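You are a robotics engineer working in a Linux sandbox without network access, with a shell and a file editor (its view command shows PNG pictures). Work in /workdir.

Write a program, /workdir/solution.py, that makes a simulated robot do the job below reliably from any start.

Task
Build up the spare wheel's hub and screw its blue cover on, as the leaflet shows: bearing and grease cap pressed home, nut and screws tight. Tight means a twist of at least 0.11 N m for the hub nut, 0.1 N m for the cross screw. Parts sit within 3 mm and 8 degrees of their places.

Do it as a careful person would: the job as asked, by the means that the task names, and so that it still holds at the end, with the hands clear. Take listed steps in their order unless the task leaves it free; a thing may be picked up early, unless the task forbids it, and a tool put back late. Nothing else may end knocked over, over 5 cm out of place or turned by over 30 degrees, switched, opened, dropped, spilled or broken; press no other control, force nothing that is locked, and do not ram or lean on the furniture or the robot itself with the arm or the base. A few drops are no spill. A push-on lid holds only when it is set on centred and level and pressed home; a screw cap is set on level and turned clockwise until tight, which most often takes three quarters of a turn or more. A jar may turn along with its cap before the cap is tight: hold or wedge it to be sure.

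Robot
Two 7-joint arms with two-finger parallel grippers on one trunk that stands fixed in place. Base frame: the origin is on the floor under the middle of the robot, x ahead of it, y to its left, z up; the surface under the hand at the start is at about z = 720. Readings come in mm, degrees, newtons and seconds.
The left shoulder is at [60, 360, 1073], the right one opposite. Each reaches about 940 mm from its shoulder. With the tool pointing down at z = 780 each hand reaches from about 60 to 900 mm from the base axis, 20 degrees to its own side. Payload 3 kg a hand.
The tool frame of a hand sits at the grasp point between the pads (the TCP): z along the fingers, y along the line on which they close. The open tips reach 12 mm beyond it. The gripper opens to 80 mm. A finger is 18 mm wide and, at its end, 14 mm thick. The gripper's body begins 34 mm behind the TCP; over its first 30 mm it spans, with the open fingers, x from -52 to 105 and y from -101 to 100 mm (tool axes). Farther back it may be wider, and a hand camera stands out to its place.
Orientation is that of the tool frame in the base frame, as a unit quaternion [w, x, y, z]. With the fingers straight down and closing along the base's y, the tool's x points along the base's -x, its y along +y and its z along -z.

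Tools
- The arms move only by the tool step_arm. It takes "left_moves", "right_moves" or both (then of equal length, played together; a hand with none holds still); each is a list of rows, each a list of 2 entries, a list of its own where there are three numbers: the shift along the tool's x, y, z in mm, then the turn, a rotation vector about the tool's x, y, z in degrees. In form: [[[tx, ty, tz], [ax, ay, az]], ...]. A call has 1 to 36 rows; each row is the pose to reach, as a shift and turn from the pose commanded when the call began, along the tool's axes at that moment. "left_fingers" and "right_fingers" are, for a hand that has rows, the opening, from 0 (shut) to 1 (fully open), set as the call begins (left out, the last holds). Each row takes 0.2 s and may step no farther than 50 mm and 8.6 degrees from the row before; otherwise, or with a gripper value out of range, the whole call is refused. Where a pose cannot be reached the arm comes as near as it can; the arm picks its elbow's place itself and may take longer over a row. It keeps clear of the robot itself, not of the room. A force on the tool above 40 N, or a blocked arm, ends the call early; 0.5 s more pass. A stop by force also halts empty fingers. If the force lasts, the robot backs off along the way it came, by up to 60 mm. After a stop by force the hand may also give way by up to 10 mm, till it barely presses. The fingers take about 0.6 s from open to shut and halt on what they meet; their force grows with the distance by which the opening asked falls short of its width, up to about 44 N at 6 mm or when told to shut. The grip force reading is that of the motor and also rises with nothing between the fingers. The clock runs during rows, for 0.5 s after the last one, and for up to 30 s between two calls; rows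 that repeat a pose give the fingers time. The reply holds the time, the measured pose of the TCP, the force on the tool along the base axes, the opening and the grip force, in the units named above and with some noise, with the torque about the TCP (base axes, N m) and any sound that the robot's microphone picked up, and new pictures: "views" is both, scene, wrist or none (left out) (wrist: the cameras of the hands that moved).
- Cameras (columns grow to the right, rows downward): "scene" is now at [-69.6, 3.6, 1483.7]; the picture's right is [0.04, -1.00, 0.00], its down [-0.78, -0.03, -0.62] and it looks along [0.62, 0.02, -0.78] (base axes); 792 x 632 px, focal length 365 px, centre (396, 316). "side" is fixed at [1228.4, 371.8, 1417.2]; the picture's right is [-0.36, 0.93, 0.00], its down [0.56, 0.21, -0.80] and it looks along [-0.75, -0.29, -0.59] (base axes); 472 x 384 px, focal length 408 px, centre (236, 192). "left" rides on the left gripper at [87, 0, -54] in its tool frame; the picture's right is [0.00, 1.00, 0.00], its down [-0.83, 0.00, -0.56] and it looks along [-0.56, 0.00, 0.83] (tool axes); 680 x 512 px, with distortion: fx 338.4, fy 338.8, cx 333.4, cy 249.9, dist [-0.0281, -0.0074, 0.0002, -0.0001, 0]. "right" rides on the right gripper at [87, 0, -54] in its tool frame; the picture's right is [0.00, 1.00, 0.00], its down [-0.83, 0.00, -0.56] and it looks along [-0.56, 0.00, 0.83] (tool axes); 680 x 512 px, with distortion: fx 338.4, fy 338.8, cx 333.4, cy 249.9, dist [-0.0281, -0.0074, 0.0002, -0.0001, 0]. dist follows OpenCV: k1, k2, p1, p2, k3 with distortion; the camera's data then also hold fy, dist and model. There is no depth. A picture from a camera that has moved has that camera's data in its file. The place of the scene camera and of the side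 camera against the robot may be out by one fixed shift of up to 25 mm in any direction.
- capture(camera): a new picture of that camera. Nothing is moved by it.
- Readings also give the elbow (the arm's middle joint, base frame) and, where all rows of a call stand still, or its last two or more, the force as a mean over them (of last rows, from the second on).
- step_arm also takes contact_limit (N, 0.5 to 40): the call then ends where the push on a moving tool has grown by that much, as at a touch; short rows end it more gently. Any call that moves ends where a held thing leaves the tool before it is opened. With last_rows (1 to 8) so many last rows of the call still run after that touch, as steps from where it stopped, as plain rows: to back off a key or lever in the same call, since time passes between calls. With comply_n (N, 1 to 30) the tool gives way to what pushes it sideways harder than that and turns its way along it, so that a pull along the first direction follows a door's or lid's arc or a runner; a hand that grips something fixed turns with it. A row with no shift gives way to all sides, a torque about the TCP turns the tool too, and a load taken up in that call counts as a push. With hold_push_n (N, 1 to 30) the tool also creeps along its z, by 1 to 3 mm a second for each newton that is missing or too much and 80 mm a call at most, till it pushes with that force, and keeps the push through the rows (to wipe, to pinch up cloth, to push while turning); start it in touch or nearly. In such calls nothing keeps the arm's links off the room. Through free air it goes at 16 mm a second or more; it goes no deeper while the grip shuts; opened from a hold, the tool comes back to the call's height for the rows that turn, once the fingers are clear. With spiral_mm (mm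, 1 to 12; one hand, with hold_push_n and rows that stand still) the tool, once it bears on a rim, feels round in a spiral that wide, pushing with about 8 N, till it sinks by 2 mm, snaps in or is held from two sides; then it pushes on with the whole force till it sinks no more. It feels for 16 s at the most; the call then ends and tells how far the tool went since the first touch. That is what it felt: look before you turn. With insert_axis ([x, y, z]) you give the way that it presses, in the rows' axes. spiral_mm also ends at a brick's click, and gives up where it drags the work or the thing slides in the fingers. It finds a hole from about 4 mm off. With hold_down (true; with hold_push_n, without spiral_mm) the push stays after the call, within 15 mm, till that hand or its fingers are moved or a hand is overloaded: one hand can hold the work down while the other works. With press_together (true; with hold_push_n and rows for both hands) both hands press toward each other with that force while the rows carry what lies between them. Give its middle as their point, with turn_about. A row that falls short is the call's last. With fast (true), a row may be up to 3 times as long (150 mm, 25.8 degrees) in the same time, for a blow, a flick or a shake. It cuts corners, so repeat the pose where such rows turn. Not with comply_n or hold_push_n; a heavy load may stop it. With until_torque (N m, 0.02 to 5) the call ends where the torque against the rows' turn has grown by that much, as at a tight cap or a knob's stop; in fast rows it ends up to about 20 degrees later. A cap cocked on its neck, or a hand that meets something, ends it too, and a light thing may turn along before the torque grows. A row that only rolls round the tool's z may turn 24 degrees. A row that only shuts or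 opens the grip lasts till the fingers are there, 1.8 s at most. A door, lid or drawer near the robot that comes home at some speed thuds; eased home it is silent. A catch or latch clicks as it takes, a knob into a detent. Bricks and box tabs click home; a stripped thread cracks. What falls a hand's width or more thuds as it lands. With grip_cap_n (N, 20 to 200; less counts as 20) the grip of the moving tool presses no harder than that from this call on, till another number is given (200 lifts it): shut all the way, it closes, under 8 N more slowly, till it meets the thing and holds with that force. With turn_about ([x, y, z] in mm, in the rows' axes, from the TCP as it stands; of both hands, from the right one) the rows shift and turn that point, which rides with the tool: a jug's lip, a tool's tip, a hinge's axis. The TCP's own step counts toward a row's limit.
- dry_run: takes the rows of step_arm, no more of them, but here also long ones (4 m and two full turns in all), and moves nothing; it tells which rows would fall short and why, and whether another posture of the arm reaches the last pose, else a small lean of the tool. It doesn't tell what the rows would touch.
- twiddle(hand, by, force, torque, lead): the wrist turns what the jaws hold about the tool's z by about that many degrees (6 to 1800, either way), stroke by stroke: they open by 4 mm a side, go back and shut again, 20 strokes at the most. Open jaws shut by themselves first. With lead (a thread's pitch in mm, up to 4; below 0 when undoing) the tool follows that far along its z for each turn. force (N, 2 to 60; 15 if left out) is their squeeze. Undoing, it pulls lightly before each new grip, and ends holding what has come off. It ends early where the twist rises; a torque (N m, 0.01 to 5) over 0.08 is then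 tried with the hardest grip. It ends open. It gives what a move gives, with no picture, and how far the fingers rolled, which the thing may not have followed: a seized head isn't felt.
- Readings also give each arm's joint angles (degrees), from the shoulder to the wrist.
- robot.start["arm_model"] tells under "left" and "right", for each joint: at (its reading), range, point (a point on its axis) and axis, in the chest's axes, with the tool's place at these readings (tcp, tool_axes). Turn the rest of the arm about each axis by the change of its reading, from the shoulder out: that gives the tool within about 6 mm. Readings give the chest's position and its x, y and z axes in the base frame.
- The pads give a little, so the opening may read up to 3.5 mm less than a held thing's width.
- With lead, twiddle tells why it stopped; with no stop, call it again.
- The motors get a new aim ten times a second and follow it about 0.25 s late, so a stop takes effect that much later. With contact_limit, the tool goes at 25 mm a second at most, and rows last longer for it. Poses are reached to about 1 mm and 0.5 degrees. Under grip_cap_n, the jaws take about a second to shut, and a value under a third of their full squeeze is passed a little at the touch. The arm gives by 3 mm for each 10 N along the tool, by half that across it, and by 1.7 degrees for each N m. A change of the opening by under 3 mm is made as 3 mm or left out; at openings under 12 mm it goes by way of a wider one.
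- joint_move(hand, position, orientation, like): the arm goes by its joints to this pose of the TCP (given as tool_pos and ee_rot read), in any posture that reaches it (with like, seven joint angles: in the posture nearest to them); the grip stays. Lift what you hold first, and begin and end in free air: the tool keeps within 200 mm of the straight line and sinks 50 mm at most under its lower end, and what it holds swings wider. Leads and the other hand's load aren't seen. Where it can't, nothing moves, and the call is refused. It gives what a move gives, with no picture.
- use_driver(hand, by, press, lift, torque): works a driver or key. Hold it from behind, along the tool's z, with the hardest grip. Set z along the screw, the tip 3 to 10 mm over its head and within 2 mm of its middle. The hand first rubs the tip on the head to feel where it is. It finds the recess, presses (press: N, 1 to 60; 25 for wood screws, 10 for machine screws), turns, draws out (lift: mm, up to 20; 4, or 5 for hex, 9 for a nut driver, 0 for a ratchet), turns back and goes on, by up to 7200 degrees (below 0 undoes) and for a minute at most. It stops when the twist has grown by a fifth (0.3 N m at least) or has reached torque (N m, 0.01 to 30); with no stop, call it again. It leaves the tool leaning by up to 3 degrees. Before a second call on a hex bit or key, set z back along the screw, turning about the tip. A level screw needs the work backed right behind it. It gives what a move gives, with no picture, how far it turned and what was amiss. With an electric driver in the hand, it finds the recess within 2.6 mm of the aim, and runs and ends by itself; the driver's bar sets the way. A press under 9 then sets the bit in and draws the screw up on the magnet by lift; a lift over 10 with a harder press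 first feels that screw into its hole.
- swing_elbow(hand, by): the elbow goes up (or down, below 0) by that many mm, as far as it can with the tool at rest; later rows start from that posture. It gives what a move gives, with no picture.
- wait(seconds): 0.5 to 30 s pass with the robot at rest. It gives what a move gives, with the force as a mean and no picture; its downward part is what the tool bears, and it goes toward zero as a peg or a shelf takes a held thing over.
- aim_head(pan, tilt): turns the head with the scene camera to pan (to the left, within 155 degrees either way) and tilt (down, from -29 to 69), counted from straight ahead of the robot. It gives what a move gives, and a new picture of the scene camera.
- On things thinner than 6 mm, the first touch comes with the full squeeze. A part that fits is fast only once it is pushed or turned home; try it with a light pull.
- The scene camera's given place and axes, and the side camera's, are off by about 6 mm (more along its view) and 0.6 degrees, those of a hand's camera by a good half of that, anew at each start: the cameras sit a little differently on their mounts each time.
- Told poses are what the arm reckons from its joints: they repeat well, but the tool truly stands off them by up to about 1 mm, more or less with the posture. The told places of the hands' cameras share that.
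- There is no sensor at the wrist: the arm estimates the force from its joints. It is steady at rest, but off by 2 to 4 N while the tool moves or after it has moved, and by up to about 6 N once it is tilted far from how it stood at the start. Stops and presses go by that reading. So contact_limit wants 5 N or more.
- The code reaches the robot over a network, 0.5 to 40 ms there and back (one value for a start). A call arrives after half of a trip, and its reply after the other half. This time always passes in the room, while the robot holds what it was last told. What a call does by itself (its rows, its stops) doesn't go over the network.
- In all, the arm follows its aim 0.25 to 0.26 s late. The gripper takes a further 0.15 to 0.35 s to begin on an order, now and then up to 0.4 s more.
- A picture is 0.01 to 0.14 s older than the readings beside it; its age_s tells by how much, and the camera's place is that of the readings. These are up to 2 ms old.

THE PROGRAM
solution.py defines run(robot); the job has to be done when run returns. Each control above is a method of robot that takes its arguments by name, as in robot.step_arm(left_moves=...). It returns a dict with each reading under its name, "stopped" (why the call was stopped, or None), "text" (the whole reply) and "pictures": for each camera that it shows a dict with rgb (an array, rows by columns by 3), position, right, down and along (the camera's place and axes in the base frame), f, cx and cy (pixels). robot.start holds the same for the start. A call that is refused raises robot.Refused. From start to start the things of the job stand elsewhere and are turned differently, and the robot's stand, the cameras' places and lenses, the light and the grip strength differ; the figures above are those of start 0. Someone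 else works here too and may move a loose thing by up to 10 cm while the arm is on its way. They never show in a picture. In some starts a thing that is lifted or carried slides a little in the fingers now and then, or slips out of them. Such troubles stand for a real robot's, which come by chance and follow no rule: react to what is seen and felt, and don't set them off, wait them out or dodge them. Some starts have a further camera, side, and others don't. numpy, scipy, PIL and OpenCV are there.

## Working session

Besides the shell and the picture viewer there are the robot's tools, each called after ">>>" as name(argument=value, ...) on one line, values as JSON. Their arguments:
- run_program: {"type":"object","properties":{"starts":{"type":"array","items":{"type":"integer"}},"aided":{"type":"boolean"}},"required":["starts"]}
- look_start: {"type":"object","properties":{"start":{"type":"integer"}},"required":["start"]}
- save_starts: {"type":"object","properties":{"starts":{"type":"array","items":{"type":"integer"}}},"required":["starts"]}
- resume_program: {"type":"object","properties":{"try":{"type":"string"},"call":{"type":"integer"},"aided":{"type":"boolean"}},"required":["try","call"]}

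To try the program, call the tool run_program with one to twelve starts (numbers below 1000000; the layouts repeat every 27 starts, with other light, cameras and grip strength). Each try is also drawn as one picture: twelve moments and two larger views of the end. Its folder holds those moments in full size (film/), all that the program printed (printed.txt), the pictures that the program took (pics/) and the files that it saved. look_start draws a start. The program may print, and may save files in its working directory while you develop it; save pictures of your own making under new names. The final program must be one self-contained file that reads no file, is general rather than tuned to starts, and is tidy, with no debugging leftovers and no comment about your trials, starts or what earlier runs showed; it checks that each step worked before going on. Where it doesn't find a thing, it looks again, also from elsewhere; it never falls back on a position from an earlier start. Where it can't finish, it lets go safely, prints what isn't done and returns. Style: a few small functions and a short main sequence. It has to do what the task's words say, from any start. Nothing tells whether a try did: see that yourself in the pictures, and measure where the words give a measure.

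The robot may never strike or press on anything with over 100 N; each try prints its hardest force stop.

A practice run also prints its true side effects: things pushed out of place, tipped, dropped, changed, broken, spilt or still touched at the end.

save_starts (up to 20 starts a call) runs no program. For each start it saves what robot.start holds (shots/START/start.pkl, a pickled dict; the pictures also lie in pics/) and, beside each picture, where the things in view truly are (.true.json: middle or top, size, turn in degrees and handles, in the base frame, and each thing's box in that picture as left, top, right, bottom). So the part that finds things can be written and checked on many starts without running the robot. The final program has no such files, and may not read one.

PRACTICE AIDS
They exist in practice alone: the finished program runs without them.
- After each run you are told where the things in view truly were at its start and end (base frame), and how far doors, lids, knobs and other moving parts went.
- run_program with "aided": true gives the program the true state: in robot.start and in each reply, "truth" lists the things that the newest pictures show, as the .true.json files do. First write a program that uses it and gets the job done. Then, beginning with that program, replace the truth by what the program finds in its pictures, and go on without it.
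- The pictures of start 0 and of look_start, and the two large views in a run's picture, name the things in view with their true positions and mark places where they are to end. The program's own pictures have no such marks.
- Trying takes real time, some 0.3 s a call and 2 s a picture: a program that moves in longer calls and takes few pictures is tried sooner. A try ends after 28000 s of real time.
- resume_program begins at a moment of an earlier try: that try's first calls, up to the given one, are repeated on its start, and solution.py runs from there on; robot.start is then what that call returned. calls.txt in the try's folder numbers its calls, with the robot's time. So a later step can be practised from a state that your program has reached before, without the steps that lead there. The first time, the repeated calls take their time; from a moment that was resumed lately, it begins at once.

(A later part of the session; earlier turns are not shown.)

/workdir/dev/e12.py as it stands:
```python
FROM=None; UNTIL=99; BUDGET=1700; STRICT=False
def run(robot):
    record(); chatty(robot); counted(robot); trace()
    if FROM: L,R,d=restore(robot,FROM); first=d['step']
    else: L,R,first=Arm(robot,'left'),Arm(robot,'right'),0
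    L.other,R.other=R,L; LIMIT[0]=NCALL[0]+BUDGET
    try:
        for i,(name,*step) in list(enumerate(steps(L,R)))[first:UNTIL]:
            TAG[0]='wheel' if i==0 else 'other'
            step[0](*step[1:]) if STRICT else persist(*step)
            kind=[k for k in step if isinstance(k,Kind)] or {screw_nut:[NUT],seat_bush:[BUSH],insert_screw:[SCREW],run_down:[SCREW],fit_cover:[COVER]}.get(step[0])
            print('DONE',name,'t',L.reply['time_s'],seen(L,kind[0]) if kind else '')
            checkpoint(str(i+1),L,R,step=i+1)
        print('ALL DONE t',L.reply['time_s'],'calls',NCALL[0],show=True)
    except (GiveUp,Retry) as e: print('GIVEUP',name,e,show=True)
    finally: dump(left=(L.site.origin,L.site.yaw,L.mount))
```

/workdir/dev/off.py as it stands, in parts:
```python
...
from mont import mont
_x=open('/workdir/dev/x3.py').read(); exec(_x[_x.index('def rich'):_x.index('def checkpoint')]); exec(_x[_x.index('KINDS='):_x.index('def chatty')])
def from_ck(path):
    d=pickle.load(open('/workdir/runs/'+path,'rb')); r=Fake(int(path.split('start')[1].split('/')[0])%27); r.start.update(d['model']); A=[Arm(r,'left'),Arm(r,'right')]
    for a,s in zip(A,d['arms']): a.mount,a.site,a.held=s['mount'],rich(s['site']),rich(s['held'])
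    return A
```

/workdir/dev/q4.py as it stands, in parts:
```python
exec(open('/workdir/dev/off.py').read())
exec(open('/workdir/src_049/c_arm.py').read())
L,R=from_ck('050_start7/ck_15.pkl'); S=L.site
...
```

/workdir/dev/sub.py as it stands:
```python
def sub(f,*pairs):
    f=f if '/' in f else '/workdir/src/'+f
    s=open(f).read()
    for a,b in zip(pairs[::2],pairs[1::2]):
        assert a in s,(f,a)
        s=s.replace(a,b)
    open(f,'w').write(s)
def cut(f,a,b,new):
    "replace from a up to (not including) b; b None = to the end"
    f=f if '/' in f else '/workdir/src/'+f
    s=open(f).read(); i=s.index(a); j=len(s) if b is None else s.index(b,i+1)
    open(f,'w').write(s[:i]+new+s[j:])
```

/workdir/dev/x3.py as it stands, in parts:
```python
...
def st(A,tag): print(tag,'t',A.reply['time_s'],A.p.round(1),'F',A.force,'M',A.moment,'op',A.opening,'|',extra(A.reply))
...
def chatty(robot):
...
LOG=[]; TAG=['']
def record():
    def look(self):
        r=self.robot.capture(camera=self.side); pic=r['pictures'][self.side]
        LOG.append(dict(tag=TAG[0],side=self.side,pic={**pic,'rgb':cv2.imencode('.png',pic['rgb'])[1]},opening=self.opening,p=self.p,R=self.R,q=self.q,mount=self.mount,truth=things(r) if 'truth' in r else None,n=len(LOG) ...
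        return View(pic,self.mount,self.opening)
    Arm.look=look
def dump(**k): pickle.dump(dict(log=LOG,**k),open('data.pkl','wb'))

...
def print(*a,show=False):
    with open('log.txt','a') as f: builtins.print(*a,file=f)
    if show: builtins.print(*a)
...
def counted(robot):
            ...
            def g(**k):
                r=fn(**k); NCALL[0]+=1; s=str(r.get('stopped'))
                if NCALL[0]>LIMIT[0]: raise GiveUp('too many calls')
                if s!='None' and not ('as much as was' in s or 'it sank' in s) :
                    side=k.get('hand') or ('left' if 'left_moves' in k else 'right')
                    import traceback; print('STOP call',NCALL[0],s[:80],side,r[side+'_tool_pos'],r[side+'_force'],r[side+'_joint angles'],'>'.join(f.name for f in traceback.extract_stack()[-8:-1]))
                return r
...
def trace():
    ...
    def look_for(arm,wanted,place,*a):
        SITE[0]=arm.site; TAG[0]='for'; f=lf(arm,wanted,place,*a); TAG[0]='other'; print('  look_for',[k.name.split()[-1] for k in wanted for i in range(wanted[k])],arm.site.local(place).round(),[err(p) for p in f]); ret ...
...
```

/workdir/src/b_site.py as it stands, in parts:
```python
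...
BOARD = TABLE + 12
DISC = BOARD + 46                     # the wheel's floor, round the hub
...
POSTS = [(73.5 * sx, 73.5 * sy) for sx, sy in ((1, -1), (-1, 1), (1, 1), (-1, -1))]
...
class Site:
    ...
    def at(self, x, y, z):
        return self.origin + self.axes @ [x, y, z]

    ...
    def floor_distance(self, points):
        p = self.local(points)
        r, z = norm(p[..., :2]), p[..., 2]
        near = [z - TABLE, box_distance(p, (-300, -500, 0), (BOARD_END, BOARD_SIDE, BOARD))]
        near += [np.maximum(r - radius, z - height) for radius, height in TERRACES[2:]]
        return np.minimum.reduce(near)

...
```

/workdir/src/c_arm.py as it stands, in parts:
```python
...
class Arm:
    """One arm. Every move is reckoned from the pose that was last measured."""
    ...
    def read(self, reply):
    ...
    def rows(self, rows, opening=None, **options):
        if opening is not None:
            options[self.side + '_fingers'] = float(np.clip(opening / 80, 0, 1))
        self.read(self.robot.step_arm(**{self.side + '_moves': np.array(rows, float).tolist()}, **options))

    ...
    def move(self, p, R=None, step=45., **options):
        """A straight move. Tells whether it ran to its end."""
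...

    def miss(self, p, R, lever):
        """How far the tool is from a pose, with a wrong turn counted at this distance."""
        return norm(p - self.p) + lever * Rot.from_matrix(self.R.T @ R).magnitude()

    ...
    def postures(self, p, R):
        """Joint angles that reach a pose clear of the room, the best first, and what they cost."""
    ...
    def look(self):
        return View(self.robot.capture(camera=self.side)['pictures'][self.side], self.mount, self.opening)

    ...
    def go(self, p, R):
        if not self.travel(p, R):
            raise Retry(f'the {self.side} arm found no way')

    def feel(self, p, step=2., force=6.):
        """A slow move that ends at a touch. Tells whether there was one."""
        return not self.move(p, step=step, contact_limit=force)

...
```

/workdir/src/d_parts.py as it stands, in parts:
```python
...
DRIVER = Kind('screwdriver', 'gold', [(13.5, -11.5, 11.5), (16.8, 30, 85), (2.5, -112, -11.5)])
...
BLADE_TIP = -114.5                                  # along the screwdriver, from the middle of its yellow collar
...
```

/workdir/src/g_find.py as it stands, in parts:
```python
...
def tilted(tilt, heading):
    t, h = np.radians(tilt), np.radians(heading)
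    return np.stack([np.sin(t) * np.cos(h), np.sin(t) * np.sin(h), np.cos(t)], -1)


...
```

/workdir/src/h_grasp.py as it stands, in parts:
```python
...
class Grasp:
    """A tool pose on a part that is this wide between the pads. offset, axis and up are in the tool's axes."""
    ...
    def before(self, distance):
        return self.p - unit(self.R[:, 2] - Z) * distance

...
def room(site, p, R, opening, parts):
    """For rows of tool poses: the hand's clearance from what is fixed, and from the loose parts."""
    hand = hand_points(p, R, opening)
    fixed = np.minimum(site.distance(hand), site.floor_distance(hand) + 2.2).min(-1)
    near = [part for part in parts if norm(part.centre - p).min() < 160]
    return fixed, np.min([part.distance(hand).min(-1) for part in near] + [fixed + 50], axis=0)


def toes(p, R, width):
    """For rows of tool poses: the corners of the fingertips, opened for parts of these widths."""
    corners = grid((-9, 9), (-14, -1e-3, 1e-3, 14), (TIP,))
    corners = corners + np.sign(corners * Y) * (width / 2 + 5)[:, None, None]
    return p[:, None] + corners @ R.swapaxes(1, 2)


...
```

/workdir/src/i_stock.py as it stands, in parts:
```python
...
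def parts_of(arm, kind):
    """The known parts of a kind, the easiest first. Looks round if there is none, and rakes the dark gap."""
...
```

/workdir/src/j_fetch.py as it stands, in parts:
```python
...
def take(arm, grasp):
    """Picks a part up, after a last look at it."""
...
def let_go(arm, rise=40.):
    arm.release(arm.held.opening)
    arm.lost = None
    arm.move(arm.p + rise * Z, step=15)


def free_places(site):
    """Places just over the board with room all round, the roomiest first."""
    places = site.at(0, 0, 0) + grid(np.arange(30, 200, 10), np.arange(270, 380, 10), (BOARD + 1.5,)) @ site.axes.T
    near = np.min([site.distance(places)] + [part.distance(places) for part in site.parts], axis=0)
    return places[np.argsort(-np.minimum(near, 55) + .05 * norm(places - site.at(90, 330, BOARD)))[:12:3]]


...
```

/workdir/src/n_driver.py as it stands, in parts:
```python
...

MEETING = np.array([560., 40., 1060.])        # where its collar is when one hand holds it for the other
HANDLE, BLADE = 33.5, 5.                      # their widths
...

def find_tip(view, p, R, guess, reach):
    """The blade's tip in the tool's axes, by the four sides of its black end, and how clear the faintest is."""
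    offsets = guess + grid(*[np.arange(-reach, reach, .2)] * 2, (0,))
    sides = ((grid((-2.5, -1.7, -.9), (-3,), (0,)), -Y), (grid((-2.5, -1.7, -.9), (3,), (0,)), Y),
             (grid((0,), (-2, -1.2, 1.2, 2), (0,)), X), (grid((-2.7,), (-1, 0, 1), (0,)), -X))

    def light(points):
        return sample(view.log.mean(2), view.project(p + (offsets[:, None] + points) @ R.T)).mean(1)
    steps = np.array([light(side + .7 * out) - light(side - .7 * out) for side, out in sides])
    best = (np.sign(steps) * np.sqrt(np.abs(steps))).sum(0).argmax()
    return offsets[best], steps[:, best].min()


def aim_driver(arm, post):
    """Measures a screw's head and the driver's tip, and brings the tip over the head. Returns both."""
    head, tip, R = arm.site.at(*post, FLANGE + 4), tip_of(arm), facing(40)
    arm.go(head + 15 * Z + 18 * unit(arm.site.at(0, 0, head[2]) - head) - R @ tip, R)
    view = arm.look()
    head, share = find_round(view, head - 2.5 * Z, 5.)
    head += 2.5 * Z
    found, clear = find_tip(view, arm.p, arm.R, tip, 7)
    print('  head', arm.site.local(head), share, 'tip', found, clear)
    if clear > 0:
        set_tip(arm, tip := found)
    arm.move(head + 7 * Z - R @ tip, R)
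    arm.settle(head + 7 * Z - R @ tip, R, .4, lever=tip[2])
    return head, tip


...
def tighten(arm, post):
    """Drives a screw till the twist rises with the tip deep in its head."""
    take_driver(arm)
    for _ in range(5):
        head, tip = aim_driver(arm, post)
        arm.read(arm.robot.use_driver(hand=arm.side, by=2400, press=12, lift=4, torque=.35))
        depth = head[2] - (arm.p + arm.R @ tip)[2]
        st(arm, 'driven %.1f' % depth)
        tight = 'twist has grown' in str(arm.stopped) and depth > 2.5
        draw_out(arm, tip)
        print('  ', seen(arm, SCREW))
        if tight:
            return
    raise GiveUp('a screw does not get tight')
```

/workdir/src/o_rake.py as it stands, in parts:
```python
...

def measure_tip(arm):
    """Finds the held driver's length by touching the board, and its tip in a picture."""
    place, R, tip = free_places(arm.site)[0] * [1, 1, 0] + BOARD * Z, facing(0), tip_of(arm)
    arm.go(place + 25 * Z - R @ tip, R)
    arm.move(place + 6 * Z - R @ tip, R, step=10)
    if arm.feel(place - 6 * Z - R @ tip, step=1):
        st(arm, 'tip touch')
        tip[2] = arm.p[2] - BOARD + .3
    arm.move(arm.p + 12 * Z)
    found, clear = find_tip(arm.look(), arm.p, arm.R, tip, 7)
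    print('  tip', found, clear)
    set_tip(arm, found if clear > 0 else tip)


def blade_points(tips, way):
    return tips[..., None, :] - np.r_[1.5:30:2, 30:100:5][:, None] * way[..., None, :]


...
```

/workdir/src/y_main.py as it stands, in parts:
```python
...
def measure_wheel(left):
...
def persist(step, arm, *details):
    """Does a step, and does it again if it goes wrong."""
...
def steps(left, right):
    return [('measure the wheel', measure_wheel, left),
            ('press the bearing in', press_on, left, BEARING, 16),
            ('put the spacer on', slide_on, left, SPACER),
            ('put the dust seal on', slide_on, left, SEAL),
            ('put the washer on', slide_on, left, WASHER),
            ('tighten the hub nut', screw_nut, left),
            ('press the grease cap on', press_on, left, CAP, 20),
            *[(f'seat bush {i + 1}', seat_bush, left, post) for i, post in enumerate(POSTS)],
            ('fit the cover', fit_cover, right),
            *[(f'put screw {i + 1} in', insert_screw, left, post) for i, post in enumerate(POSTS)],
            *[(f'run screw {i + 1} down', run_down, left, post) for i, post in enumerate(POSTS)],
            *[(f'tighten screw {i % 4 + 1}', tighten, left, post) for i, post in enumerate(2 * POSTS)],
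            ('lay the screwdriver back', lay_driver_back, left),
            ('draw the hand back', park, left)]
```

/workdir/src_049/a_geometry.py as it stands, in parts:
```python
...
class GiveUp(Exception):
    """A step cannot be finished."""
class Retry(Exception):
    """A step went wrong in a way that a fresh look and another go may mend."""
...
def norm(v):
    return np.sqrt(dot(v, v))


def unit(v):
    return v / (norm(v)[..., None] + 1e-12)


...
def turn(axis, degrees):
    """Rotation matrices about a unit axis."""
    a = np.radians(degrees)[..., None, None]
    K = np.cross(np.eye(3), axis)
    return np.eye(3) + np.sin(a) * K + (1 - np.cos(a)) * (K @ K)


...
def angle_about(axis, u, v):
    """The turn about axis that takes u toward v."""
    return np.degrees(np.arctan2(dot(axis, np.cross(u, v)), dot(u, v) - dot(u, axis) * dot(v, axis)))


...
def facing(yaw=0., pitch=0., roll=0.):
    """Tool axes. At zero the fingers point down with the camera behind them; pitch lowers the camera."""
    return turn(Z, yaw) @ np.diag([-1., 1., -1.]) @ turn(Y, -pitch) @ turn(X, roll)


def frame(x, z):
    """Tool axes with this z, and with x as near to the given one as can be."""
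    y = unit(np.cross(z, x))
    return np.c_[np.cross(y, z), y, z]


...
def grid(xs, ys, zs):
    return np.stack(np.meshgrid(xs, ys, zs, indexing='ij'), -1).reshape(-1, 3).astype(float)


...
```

```bash
cd /workdir; cp -r src src_053; python - <<'EOF'
exec(open('/workdir/dev/sub.py').read())
sub('c_arm.py','''    def miss(self, p, R, lever):''','''    def follow(self, poses, **options):
        """Goes through poses that lie close together. Tells whether it got to the last."""
        self.rows([[(p - self.p) @ self.R, Rot.from_matrix(self.R.T @ R).as_rotvec(degrees=True)] for p, R in poses],
                  **options)
        return not self.stopped

    def miss(self, p, R, lever):''')
cut('n_driver.py',"MEETING = ","def find_tip",'''HANDLE = 33.5
TYRE = 217.


def tip_of(arm):
    return arm.held.offset + BLADE_TIP * arm.held.axis


def set_tip(arm, tip):
    arm.held.axis = unit(arm.held.pivot - tip)
    arm.held.offset = tip - BLADE_TIP * arm.held.axis


def handle_grasps(arm, part, alongs, pitches, yaws=(0,)):
    """Free grasps across the screwdriver as it lies, this far from its collar; the best first."""
    site, options = arm.site, []
    others = [other for other in site.parts + site.fittings if other is not part]
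    for along, pitch, roll in grid(alongs, pitches, (0, 8, 15, -8, -15)):
        for yaw in yaws:
            R = turn(Z, yaw) @ frame(-part.axis, -Z) @ turn(X, roll) @ turn(Y, -pitch)
            middle, width = part.centre + along * part.axis, HANDLE if along > -20 else 5.
            low = site.floor_distance(toes(middle[None], R[None], np.array([width]))).min()
            depth = max((1.2 - low) / -R[2, 2], 3)
            grasp = Grasp(part, middle - depth * R[:, 2], R, width)
            grasp.pivot = depth * Z
            clear = np.min([room(site, grasp.before(back), R, grasp.opening, others) for back in (0, 20, 50)])
            if clear > 2.4 and depth < 8.5:
                effort = arm.effort(grasp.p, R) + arm.effort(grasp.before(50), R)
                options.append((effort + depth / 2 + abs(pitch) / 20 + abs(along - alongs[0]) / 10, grasp))
                print('    ', along, pitch, roll, round(depth, 1), round(clear, 1), round(effort, 1))
    return [grasp for cost, grasp in sorted(options, key=lambda option: option[0]) if np.isfinite(cost)]


def swivel_poses(arm, foot, R, first, last):
    """Tool poses that end with the axes R and keep the blade's tip on a foot, while the blade leans from a first to a
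    last angle about R's y. The screwdriver then swivels between the pads. The first pose is a little way off."""
    pivot, blade, poses = arm.held.pivot, tip_of(arm) - arm.held.pivot, []
    for share, gap in zip(np.r_[0, np.linspace(0, 1, 12)], np.r_[25, np.zeros(12)]):
        axes = R @ turn(Y, (first - angle_about(Y, Z, blade)) * (1 - share))
        way = R @ turn(Y, first + share * (last - first)) @ Z
        poses.append((foot - (norm(blade) + gap) * way - axes @ pivot, axes))
    return poses


def swivel(arm, foot, poses):
    """Tells whether the swivel ran to its end."""
    arm.go(*poses[0])
    arm.move(*poses[1], step=5, contact_limit=15)
    done = arm.follow(poses[2:], contact_limit=20)
    st(arm, 'swivel')
    pivot = arm.held.pivot
    set_tip(arm, pivot + unit((foot - arm.p) @ arm.R - pivot) * norm(tip_of(arm) - pivot))
    return done


def point_down(arm):
    """Swivels the screwdriver till it points along the fingers, by leaning its blade lightly on the tyre's side."""
    site, options = arm.site, []
    for heading in np.arange(45., 136, 15):
        foot = site.at(0, 0, DISC - 4) + (TYRE + 2.5) * tilted(90, heading)
        poses = swivel_poses(arm, foot, facing(heading), 42, 0)
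        if min(room(site, p, R, arm.opening, site.parts)[0] for p, R in poses) > 10:
            options.append((max(arm.effort(*pose) for pose in poses[::4]), heading, foot, poses))
    print('  point down', [(o[1], round(o[0], 1)) for o in options])
    _, heading, foot, poses = min(options)
    done = swivel(arm, foot, poses)
    arm.move(arm.p + 25 * tilted(80, heading), step=10)
    if not done:
        raise Retry('the screwdriver did not swivel')


def take_driver(arm):
    """Brings the screwdriver into the hand, pointing along the fingers, unless it is there."""
    site = arm.site
    if not arm.held:
        grasps = handle_grasps(arm, parts_of(arm, DRIVER)[0], (60, 56), (0, 10, 20))
        if not grasps:
            raise GiveUp('the screwdriver is out of reach')
        take(arm, grasps[0])
        arm.held.pivot, site.driver_home = grasps[0].pivot, site.driver_home or grasps[0]
        arm.move(arm.p + 30 * Z, step=15)
        pose_of(arm)
    if arm.held.axis[2] > -.99:
        point_down(arm)
        pose_of(arm)
        measure_tip(arm)


def lay_driver_back(arm):
    """Puts the screwdriver where it lay, unless it is there: tip first, and then it swivels down flat."""
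    site, home = arm.site, arm.site.driver_home
    if not home:
        return
    take_driver(arm)
    foot, last = home.part.centre + BLADE_TIP * home.part.axis, angle_about(Y, Z, -home.axis)
    foot[2] = BOARD + 2
    swivel(arm, foot, swivel_poses(arm, foot, home.R, last - 45, last - .7))
    pose_of(arm)
    let_go(arm)
    site.driver_home = None
    look_for(arm, {DRIVER: 1}, home.part.centre)


''')
cut('o_rake.py','def measure_tip','def blade_points','')
sub('n_driver.py','def aim_driver','''def measure_tip(arm):
    """Finds the held driver's length by touching the board, and its tip in a picture."""
    place, R, tip = free_places(arm.site)[0] * [1, 1, 0] + BOARD * Z, facing(angle_about(Z, Y, arm.R[:, 1])), tip_of(arm)
    arm.go(place + 30 * Z - R @ tip, R)
    arm.move(place + 12 * Z - R @ tip, R, step=10)
    if arm.feel(place - 14 * Z - R @ tip, step=1):
        st(arm, 'tip touch')
        tip[2] = arm.p[2] - BOARD + .3
    arm.move(arm.p + 12 * Z)
    found, clear = find_tip(arm.look(), arm.p, arm.R, tip, 12)
    print('  tip', found, clear)
    set_tip(arm, found if clear > 0 else tip)
    pose_of(arm)


def aim_driver''',
"tight = 'twist has grown' in str(arm.stopped) and depth > 2.5","tight = 'twist has grown' in str(arm.stopped) and depth > 0")
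sub('y_main.py',"enumerate(2 * POSTS)","enumerate(POSTS)","{i % 4 + 1}","{i + 1}")
open('/workdir/dev/x3.py','a').write('''
def pose_of(A):
    TAG[0]='driver'; A.look(); T=LOG[-1]['truth'] or []; TAG[0]='other'
    for t in T:
        if 'driver' in t['name']: print('   driver mid in tool',((np.array(t['centre'])-A.p)@A.R).round(1),'model',(A.held.offset-13.3*A.held.axis).round(1),'op',A.opening,t['tilt'],t['yaw'])
''')
open('/workdir/dev/e16.py','w').write('''
def run(robot):
    record(); chatty(robot); counted(robot); trace()
    L,R=Arm(robot,'left'),Arm(robot,'right'); L.other,R.other=R,L
    try:
        measure_wheel(L)
        for i in range(2):
            persist(take_driver,L); print('TAKEN',L.reply['time_s'])
            persist(lay_driver_back,L); print('LAID',L.reply['time_s'])
    except (GiveUp,Retry) as e: print('GIVEUP',e,show=True)
    finally: dump(left=(L.site.origin,L.site.yaw,L.mount))
''')
EOF
cat > dev/q10.py <<'EOF'
exec(open('/workdir/dev/off.py').read())
for k in (0,7,20):
    L,R=from_ck(f'053_start{k}/ck_2.pkl'); S=L.site
    part=[p for p in S.parts if p.kind is DRIVER][0]; g=handle_grasps(L,part,(60,56),(0,10,20))[0]; S.parts.remove(part)
    print(k,g.offset,g.axis,L.postures(g.p,g.R)[0][0]); L.held=g; L.opening=33
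    for heading in np.arange(45., 136, 15):
        foot = S.at(0, 0, DISC - 4) + (TYRE + 2.5) * tilted(90, heading)
        poses = swivel_poses(L, foot, facing(heading), 42, 0)
        print('  ',heading,round(min(room(S, p, Rm, 33, S.parts)[0] for p, Rm in poses)),[round(L.effort(*pose),1) for pose in poses[::4]])
    set_tip(L,178*Z); foot, last = part.centre + BLADE_TIP * part.axis, angle_about(Y, Z, -g.axis); foot[2]=BOARD+2
    poses=swivel_poses(L, foot, g.R, last - 45, last - .7); print('  lay',[(round(room(S, p, Rm, 33, S.parts)[0]),round(L.effort(p,Rm),1)) for p,Rm in poses[::2]],poses[-1][0]-g.p)
EOF
python dev/q10.py | sed 's/np.float64//g'
```

```text
     60.0 0.0 -8.0 3 4.0 8.6
     60.0 0.0 -15.0 6.6 3.4 11.3
     60.0 10.0 0.0 3 7.4 4.9
     60.0 10.0 8.0 3.9 3.4 3.5
     60.0 10.0 15.0 8.1 3.4 2.3
     60.0 10.0 -8.0 3.9 3.4 7.1
     60.0 10.0 -15.0 8.1 3.4 11.6
     60.0 20.0 0.0 3 6.3 5.1
     60.0 20.0 8.0 5.1 3.4 3.2
     60.0 20.0 -8.0 5.1 3.4 6.4
     56.0 0.0 0.0 3 5.0 7.4
     56.0 0.0 8.0 3 2.4 5.5
     56.0 0.0 -8.0 3 3.8 8.6
     56.0 0.0 -15.0 6.8 3.4 11.6
     56.0 10.0 0.0 3 7.2 4.9
     56.0 10.0 8.0 4.1 3.4 3.4
     56.0 10.0 15.0 8.3 3.4 2.2
     56.0 10.0 -8.0 4.1 3.4 7.1
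     56.0 10.0 -15.0 8.3 3.4 11.7
     56.0 20.0 0.0 3 6.1 5.6
     56.0 20.0 8.0 5.3 3.4 3.2
     56.0 20.0 -8.0 5.3 3.4 6.1
0 [59.6  0.5 -3.3] [-1.  -0.   0.1] [  14.9   15.7    0.5  162.9   61.3   13.2 -135.5]
   45.0 33 [(5.7), (2.1), (0.1), (0.0)]
   60.0 33 [inf, (3.8), (0.2), (0.3)]
   75.0 33 [inf, inf, (1.0), (0.0)]
   90.0 33 [inf, inf, (2.2), (0.4)]
   105.0 33 [(2.9), (6.8), (4.1), (2.4)]
   120.0 33 [(1.8), (2.3), (7.5), (6.4)]
   135.0 33 [(1.4), (1.6), inf, inf]
  lay [(-226, inf), (-202, inf), (-189, inf), (-172, inf), (-150, inf), (-123, inf), (-93, inf)] [ 25.2 206.4 155.8]
     60.0 0.0 -8.0 3 3.7 7.6
     60.0 0.0 -15.0 6.8 3.4 10.2
     60.0 10.0 0.0 3 7.2 3.2
     60.0 10.0 8.0 4.1 3.4 2.1
     60.0 10.0 15.0 8.3 3.4 1.1
     60.0 10.0 -8.0 4.1 3.4 5.3
     60.0 10.0 -15.0 8.3 3.4 10.8
     60.0 20.0 0.0 3 6.1 2.3
     60.0 20.0 8.0 5.3 3.4 1.3
     60.0 20.0 -8.0 5.3 3.4 3.4
     56.0 0.0 0.0 3 4.5 5.9
     56.0 0.0 -8.0 3 3.6 7.6
     56.0 0.0 -15.0 7.0 3.4 10.1
     56.0 10.0 0.0 3 7.0 3.1
     56.0 10.0 8.0 4.3 3.4 2.0
     56.0 10.0 -8.0 4.3 3.4 5.2
     56.0 20.0 0.0 3 5.9 2.2
     56.0 20.0 8.0 5.5 3.4 1.3
     56.0 20.0 -8.0 5.5 3.4 3.3
7 [59.5  0.4 -3.3] [-1.  -0.   0.1] [ -17.7   16.1   -0.   162.2   29.8   14.3 -137. ]
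   45.0 33 [(6.9), (2.1), (0.1), (0.0)]
   60.0 33 [(8.1), (3.8), (0.3), inf]
   75.0 33 [(8.2), inf, (0.2), (0.0)]
   90.0 33 [inf, (4.7), (0.7), (0.3)]
   105.0 33 [inf, (5.5), (2.2), (1.4)]
   120.0 33 [(4.8), (5.8), (9.9), inf]
   135.0 33 [inf, inf, inf, inf]
  lay [(-226, inf), (-201, inf), (-189, inf), (-171, inf), (-149, inf), (-123, inf), (-93, inf)] [ 25.  206.4 155.8]
     60.0 0.0 -8.0 3 3.8 4.4
     60.0 0.0 -15.0 6.8 3.4 6.6
     60.0 10.0 0.0 3 7.3 1.1
     60.0 10.0 8.0 4.0 3.4 0.3
     60.0 10.0 15.0 8.3 3.4 0.1
     60.0 10.0 -8.0 4.0 3.4 2.6
     60.0 10.0 -15.0 8.3 3.4 4.9
     60.0 20.0 0.0 3 6.2 1.3
     60.0 20.0 8.0 5.2 3.4 0.6
     60.0 20.0 -8.0 5.2 3.4 2.8
     56.0 0.0 0.0 3 5.5 1.3
     56.0 0.0 8.0 3 2.9 0.3
     56.0 0.0 -8.0 3 3.6 4.6
     56.0 0.0 -15.0 7.0 3.4 6.5
     56.0 10.0 0.0 3 7.1 1.0
     56.0 10.0 8.0 4.2 3.4 0.3
     56.0 10.0 15.0 8.5 3.4 0.1
     56.0 10.0 -8.0 4.2 3.4 2.7
     56.0 10.0 -15.0 8.5 3.4 4.9
     56.0 20.0 0.0 3 6.0 1.3
     56.0 20.0 8.0 5.5 3.4 0.6
     56.0 20.0 -8.0 5.5 3.4 2.9
20 [55.9  0.4  5.9] [-1.  -0.  -0.1] [  4.5  21.2   1.1 151.5   1.2  15.3 -86. ]
   45.0 49 [(1.1), (0.3), (0.1), (0.0)]
   60.0 49 [(2.4), (0.7), (0.1), (0.0)]
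   75.0 49 [(3.8), (2.2), (0.2), (0.0)]
   90.0 49 [inf, (4.9), (2.9), (1.9)]
   105.0 49 [inf, inf, (3.9), (1.7)]
   120.0 49 [(1.9), (2.3), (5.1), (4.0)]
   135.0 49 [(0.6), (0.6), (1.0), (1.8)]
  lay [(-211, inf), (-186, inf), (-167, inf), (-144, inf), (-117, inf), (-86, inf), (-52, inf)] [ 25.5 172.2 160. ]
```

```bash
cd /workdir; wc -l src/*.py; cat src/n_driver.py; cat dev/q10.py; cat dev/e16.py
```

```text
  138 src/a_geometry.py
   89 src/b_site.py
  215 src/c_arm.py
  106 src/d_parts.py
  142 src/e_view.py
   66 src/f_wheel.py
  232 src/g_find.py
  131 src/h_grasp.py
   69 src/i_stock.py
  159 src/j_fetch.py
   83 src/k_hub.py
   89 src/l_cover.py
   55 src/m_screws.py
  176 src/n_driver.py
  114 src/o_rake.py
   60 src/y_main.py
 1924 total


# ---------------------------------------------------------------- the screwdriver

HANDLE = 33.5
TYRE = 217.


def tip_of(arm):
    return arm.held.offset + BLADE_TIP * arm.held.axis


def set_tip(arm, tip):
    arm.held.axis = unit(arm.held.pivot - tip)
    arm.held.offset = tip - BLADE_TIP * arm.held.axis


def handle_grasps(arm, part, alongs, pitches, yaws=(0,)):
    """Free grasps across the screwdriver as it lies, this far from its collar; the best first."""
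    site, options = arm.site, []
    others = [other for other in site.parts + site.fittings if other is not part]
    for along, pitch, roll in grid(alongs, pitches, (0, 8, 15, -8, -15)):
        for yaw in yaws:
            R = turn(Z, yaw) @ frame(-part.axis, -Z) @ turn(X, roll) @ turn(Y, -pitch)
            middle, width = part.centre + along * part.axis, HANDLE if along > -20 else 5.
            low = site.floor_distance(toes(middle[None], R[None], np.array([width]))).min()
            depth = max((1.2 - low) / -R[2, 2], 3)
            grasp = Grasp(part, middle - depth * R[:, 2], R, width)
            grasp.pivot = depth * Z
            clear = np.min([room(site, grasp.before(back), R, grasp.opening, others) for back in (0, 20, 50)])
            if clear > 2.4 and depth < 8.5:
                effort = arm.effort(grasp.p, R) + arm.effort(grasp.before(50), R)
                options.append((effort + depth / 2 + abs(pitch) / 20 + abs(along - alongs[0]) / 10, grasp))
                print('    ', along, pitch, roll, round(depth, 1), round(clear, 1), round(effort, 1))
    return [grasp for cost, grasp in sorted(options, key=lambda option: option[0]) if np.isfinite(cost)]


def swivel_poses(arm, foot, R, first, last):
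    """Tool poses that end with the axes R and keep the blade's tip on a foot, while the blade leans from a first to a
    last angle about R's y. The screwdriver then swivels between the pads. The first pose is a little way off."""
    pivot, blade, poses = arm.held.pivot, tip_of(arm) - arm.held.pivot, []
    for share, gap in zip(np.r_[0, np.linspace(0, 1, 12)], np.r_[25, np.zeros(12)]):
        axes = R @ turn(Y, (first - angle_about(Y, Z, blade)) * (1 - share))
        way = R @ turn(Y, first + share * (last - first)) @ Z
        poses.append((foot - (norm(blade) + gap) * way - axes @ pivot, axes))
    return poses


def swivel(arm, foot, poses):
    """Tells whether the swivel ran to its end."""
    arm.go(*poses[0])
    arm.move(*poses[1], step=5, contact_limit=15)
    done = arm.follow(poses[2:], contact_limit=20)
    st(arm, 'swivel')
    pivot = arm.held.pivot
    set_tip(arm, pivot + unit((foot - arm.p) @ arm.R - pivot) * norm(tip_of(arm) - pivot))
    return done


def point_down(arm):
    """Swivels the screwdriver till it points along the fingers, by leaning its blade lightly on the tyre's side."""
    site, options = arm.site, []
    for heading in np.arange(45., 136, 15):
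        foot = site.at(0, 0, DISC - 4) + (TYRE + 2.5) * tilted(90, heading)
        poses = swivel_poses(arm, foot, facing(heading), 42, 0)
        if min(room(site, p, R, arm.opening, site.parts)[0] for p, R in poses) > 10:
            options.append((max(arm.effort(*pose) for pose in poses[::4]), heading, foot, poses))
    print('  point down', [(o[1], round(o[0], 1)) for o in options])
    _, heading, foot, poses = min(options)
    done = swivel(arm, foot, poses)
    arm.move(arm.p + 25 * tilted(80, heading), step=10)
    if not done:
        raise Retry('the screwdriver did not swivel')


def take_driver(arm):
    """Brings the screwdriver into the hand, pointing along the fingers, unless it is there."""
    site = arm.site
    if not arm.held:
        grasps = handle_grasps(arm, parts_of(arm, DRIVER)[0], (60, 56), (0, 10, 20))
        if not grasps:
            raise GiveUp('the screwdriver is out of reach')
        take(arm, grasps[0])
        arm.held.pivot, site.driver_home = grasps[0].pivot, site.driver_home or grasps[0]
        arm.move(arm.p + 30 * Z, step=15)
        pose_of(arm)
    if arm.held.axis[2] > -.99:
        point_down(arm)
        pose_of(arm)
        measure_tip(arm)


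def lay_driver_back(arm):
    """Puts the screwdriver where it lay, unless it is there: tip first, and then it swivels down flat."""
    site, home = arm.site, arm.site.driver_home
    if not home:
        return
    take_driver(arm)
    foot, last = home.part.centre + BLADE_TIP * home.part.axis, angle_about(Y, Z, -home.axis)
    foot[2] = BOARD + 2
    swivel(arm, foot, swivel_poses(arm, foot, home.R, last - 45, last - .7))
    pose_of(arm)
    let_go(arm)
    site.driver_home = None
    look_for(arm, {DRIVER: 1}, home.part.centre)


def find_tip(view, p, R, guess, reach):
    """The blade's tip in the tool's axes, by the four sides of its black end, and how clear the faintest is."""
    offsets = guess + grid(*[np.arange(-reach, reach, .2)] * 2, (0,))
    sides = ((grid((-2.5, -1.7, -.9), (-3,), (0,)), -Y), (grid((-2.5, -1.7, -.9), (3,), (0,)), Y),
             (grid((0,), (-2, -1.2, 1.2, 2), (0,)), X), (grid((-2.7,), (-1, 0, 1), (0,)), -X))

    def light(points):
        return sample(view.log.mean(2), view.project(p + (offsets[:, None] + points) @ R.T)).mean(1)
    steps = np.array([light(side + .7 * out) - light(side - .7 * out) for side, out in sides])
    best = (np.sign(steps) * np.sqrt(np.abs(steps))).sum(0).argmax()
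    return offsets[best], steps[:, best].min()


def measure_tip(arm):
    """Finds the held driver's length by touching the board, and its tip in a picture."""
    place, R, tip = free_places(arm.site)[0] * [1, 1, 0] + BOARD * Z, facing(angle_about(Z, Y, arm.R[:, 1])), tip_of(arm)
    arm.go(place + 30 * Z - R @ tip, R)
    arm.move(place + 12 * Z - R @ tip, R, step=10)
    if arm.feel(place - 14 * Z - R @ tip, step=1):
        st(arm, 'tip touch')
        tip[2] = arm.p[2] - BOARD + .3
    arm.move(arm.p + 12 * Z)
    found, clear = find_tip(arm.look(), arm.p, arm.R, tip, 12)
    print('  tip', found, clear)
    set_tip(arm, found if clear > 0 else tip)
    pose_of(arm)


def aim_driver(arm, post):
    """Measures a screw's head and the driver's tip, and brings the tip over the head. Returns both."""
    head, tip, R = arm.site.at(*post, FLANGE + 4), tip_of(arm), facing(40)
    arm.go(head + 15 * Z + 18 * unit(arm.site.at(0, 0, head[2]) - head) - R @ tip, R)
    view = arm.look()
    head, share = find_round(view, head - 2.5 * Z, 5.)
    head += 2.5 * Z
    found, clear = find_tip(view, arm.p, arm.R, tip, 7)
    print('  head', arm.site.local(head), share, 'tip', found, clear)
    if clear > 0:
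        set_tip(arm, tip := found)
    arm.move(head + 7 * Z - R @ tip, R)
    arm.settle(head + 7 * Z - R @ tip, R, .4, lever=tip[2])
    return head, tip


def draw_out(arm, tip):
    """Lifts the driver out of a screw's head, turning it back while the twist wedges it there."""
    top = arm.p[2] + 18
    for _ in range(8):
        if abs(arm.moment[2]) < .25 and not arm.feel(arm.p + (top - arm.p[2]) * Z, force=10):
            return
        arm.rows([[np.zeros(3), -2 * Z]] * 2, turn_about=tip.tolist())
        st(arm, '  back')
    raise GiveUp('the screwdriver is stuck in a screw')


def tighten(arm, post):
    """Drives a screw till the twist rises with the tip deep in its head."""
    take_driver(arm)
    for _ in range(5):
        head, tip = aim_driver(arm, post)
        arm.read(arm.robot.use_driver(hand=arm.side, by=2400, press=12, lift=4, torque=.35))
        depth = head[2] - (arm.p + arm.R @ tip)[2]
        st(arm, 'driven %.1f' % depth)
        tight = 'twist has grown' in str(arm.stopped) and depth > 0
        draw_out(arm, tip)
        print('  ', seen(arm, SCREW))
        if tight:
            return
    raise GiveUp('a screw does not get tight')
exec(open('/workdir/dev/off.py').read())
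for k in (0,7,20):
    L,R=from_ck(f'053_start{k}/ck_2.pkl'); S=L.site
    part=[p for p in S.parts if p.kind is DRIVER][0]; g=handle_grasps(L,part,(60,56),(0,10,20))[0]; S.parts.remove(part)
    print(k,g.offset,g.axis,L.postures(g.p,g.R)[0][0]); L.held=g; L.opening=33
    for heading in np.arange(45., 136, 15):
        foot = S.at(0, 0, DISC - 4) + (TYRE + 2.5) * tilted(90, heading)
        poses = swivel_poses(L, foot, facing(heading), 42, 0)
        print('  ',heading,round(min(room(S, p, Rm, 33, S.parts)[0] for p, Rm in poses)),[round(L.effort(*pose),1) for pose in poses[::4]])
    set_tip(L,178*Z); foot, last = part.centre + BLADE_TIP * part.axis, angle_about(Y, Z, -g.axis); foot[2]=BOARD+2
    poses=swivel_poses(L, foot, g.R, last - 45, last - .7); print('  lay',[(round(room(S, p, Rm, 33, S.parts)[0]),round(L.effort(p,Rm),1)) for p,Rm in poses[::2]],poses[-1][0]-g.p)

def run(robot):
    record(); chatty(robot); counted(robot); trace()
    L,R=Arm(robot,'left'),Arm(robot,'right'); L.other,R.other=R,L
    try:
        measure_wheel(L)
        for i in range(2):
            persist(take_driver,L); print('TAKEN',L.reply['time_s'])
            persist(lay_driver_back,L); print('LAID',L.reply['time_s'])
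    except (GiveUp,Retry) as e: print('GIVEUP',e,show=True)
    finally: dump(left=(L.site.origin,L.site.yaw,L.mount))
```

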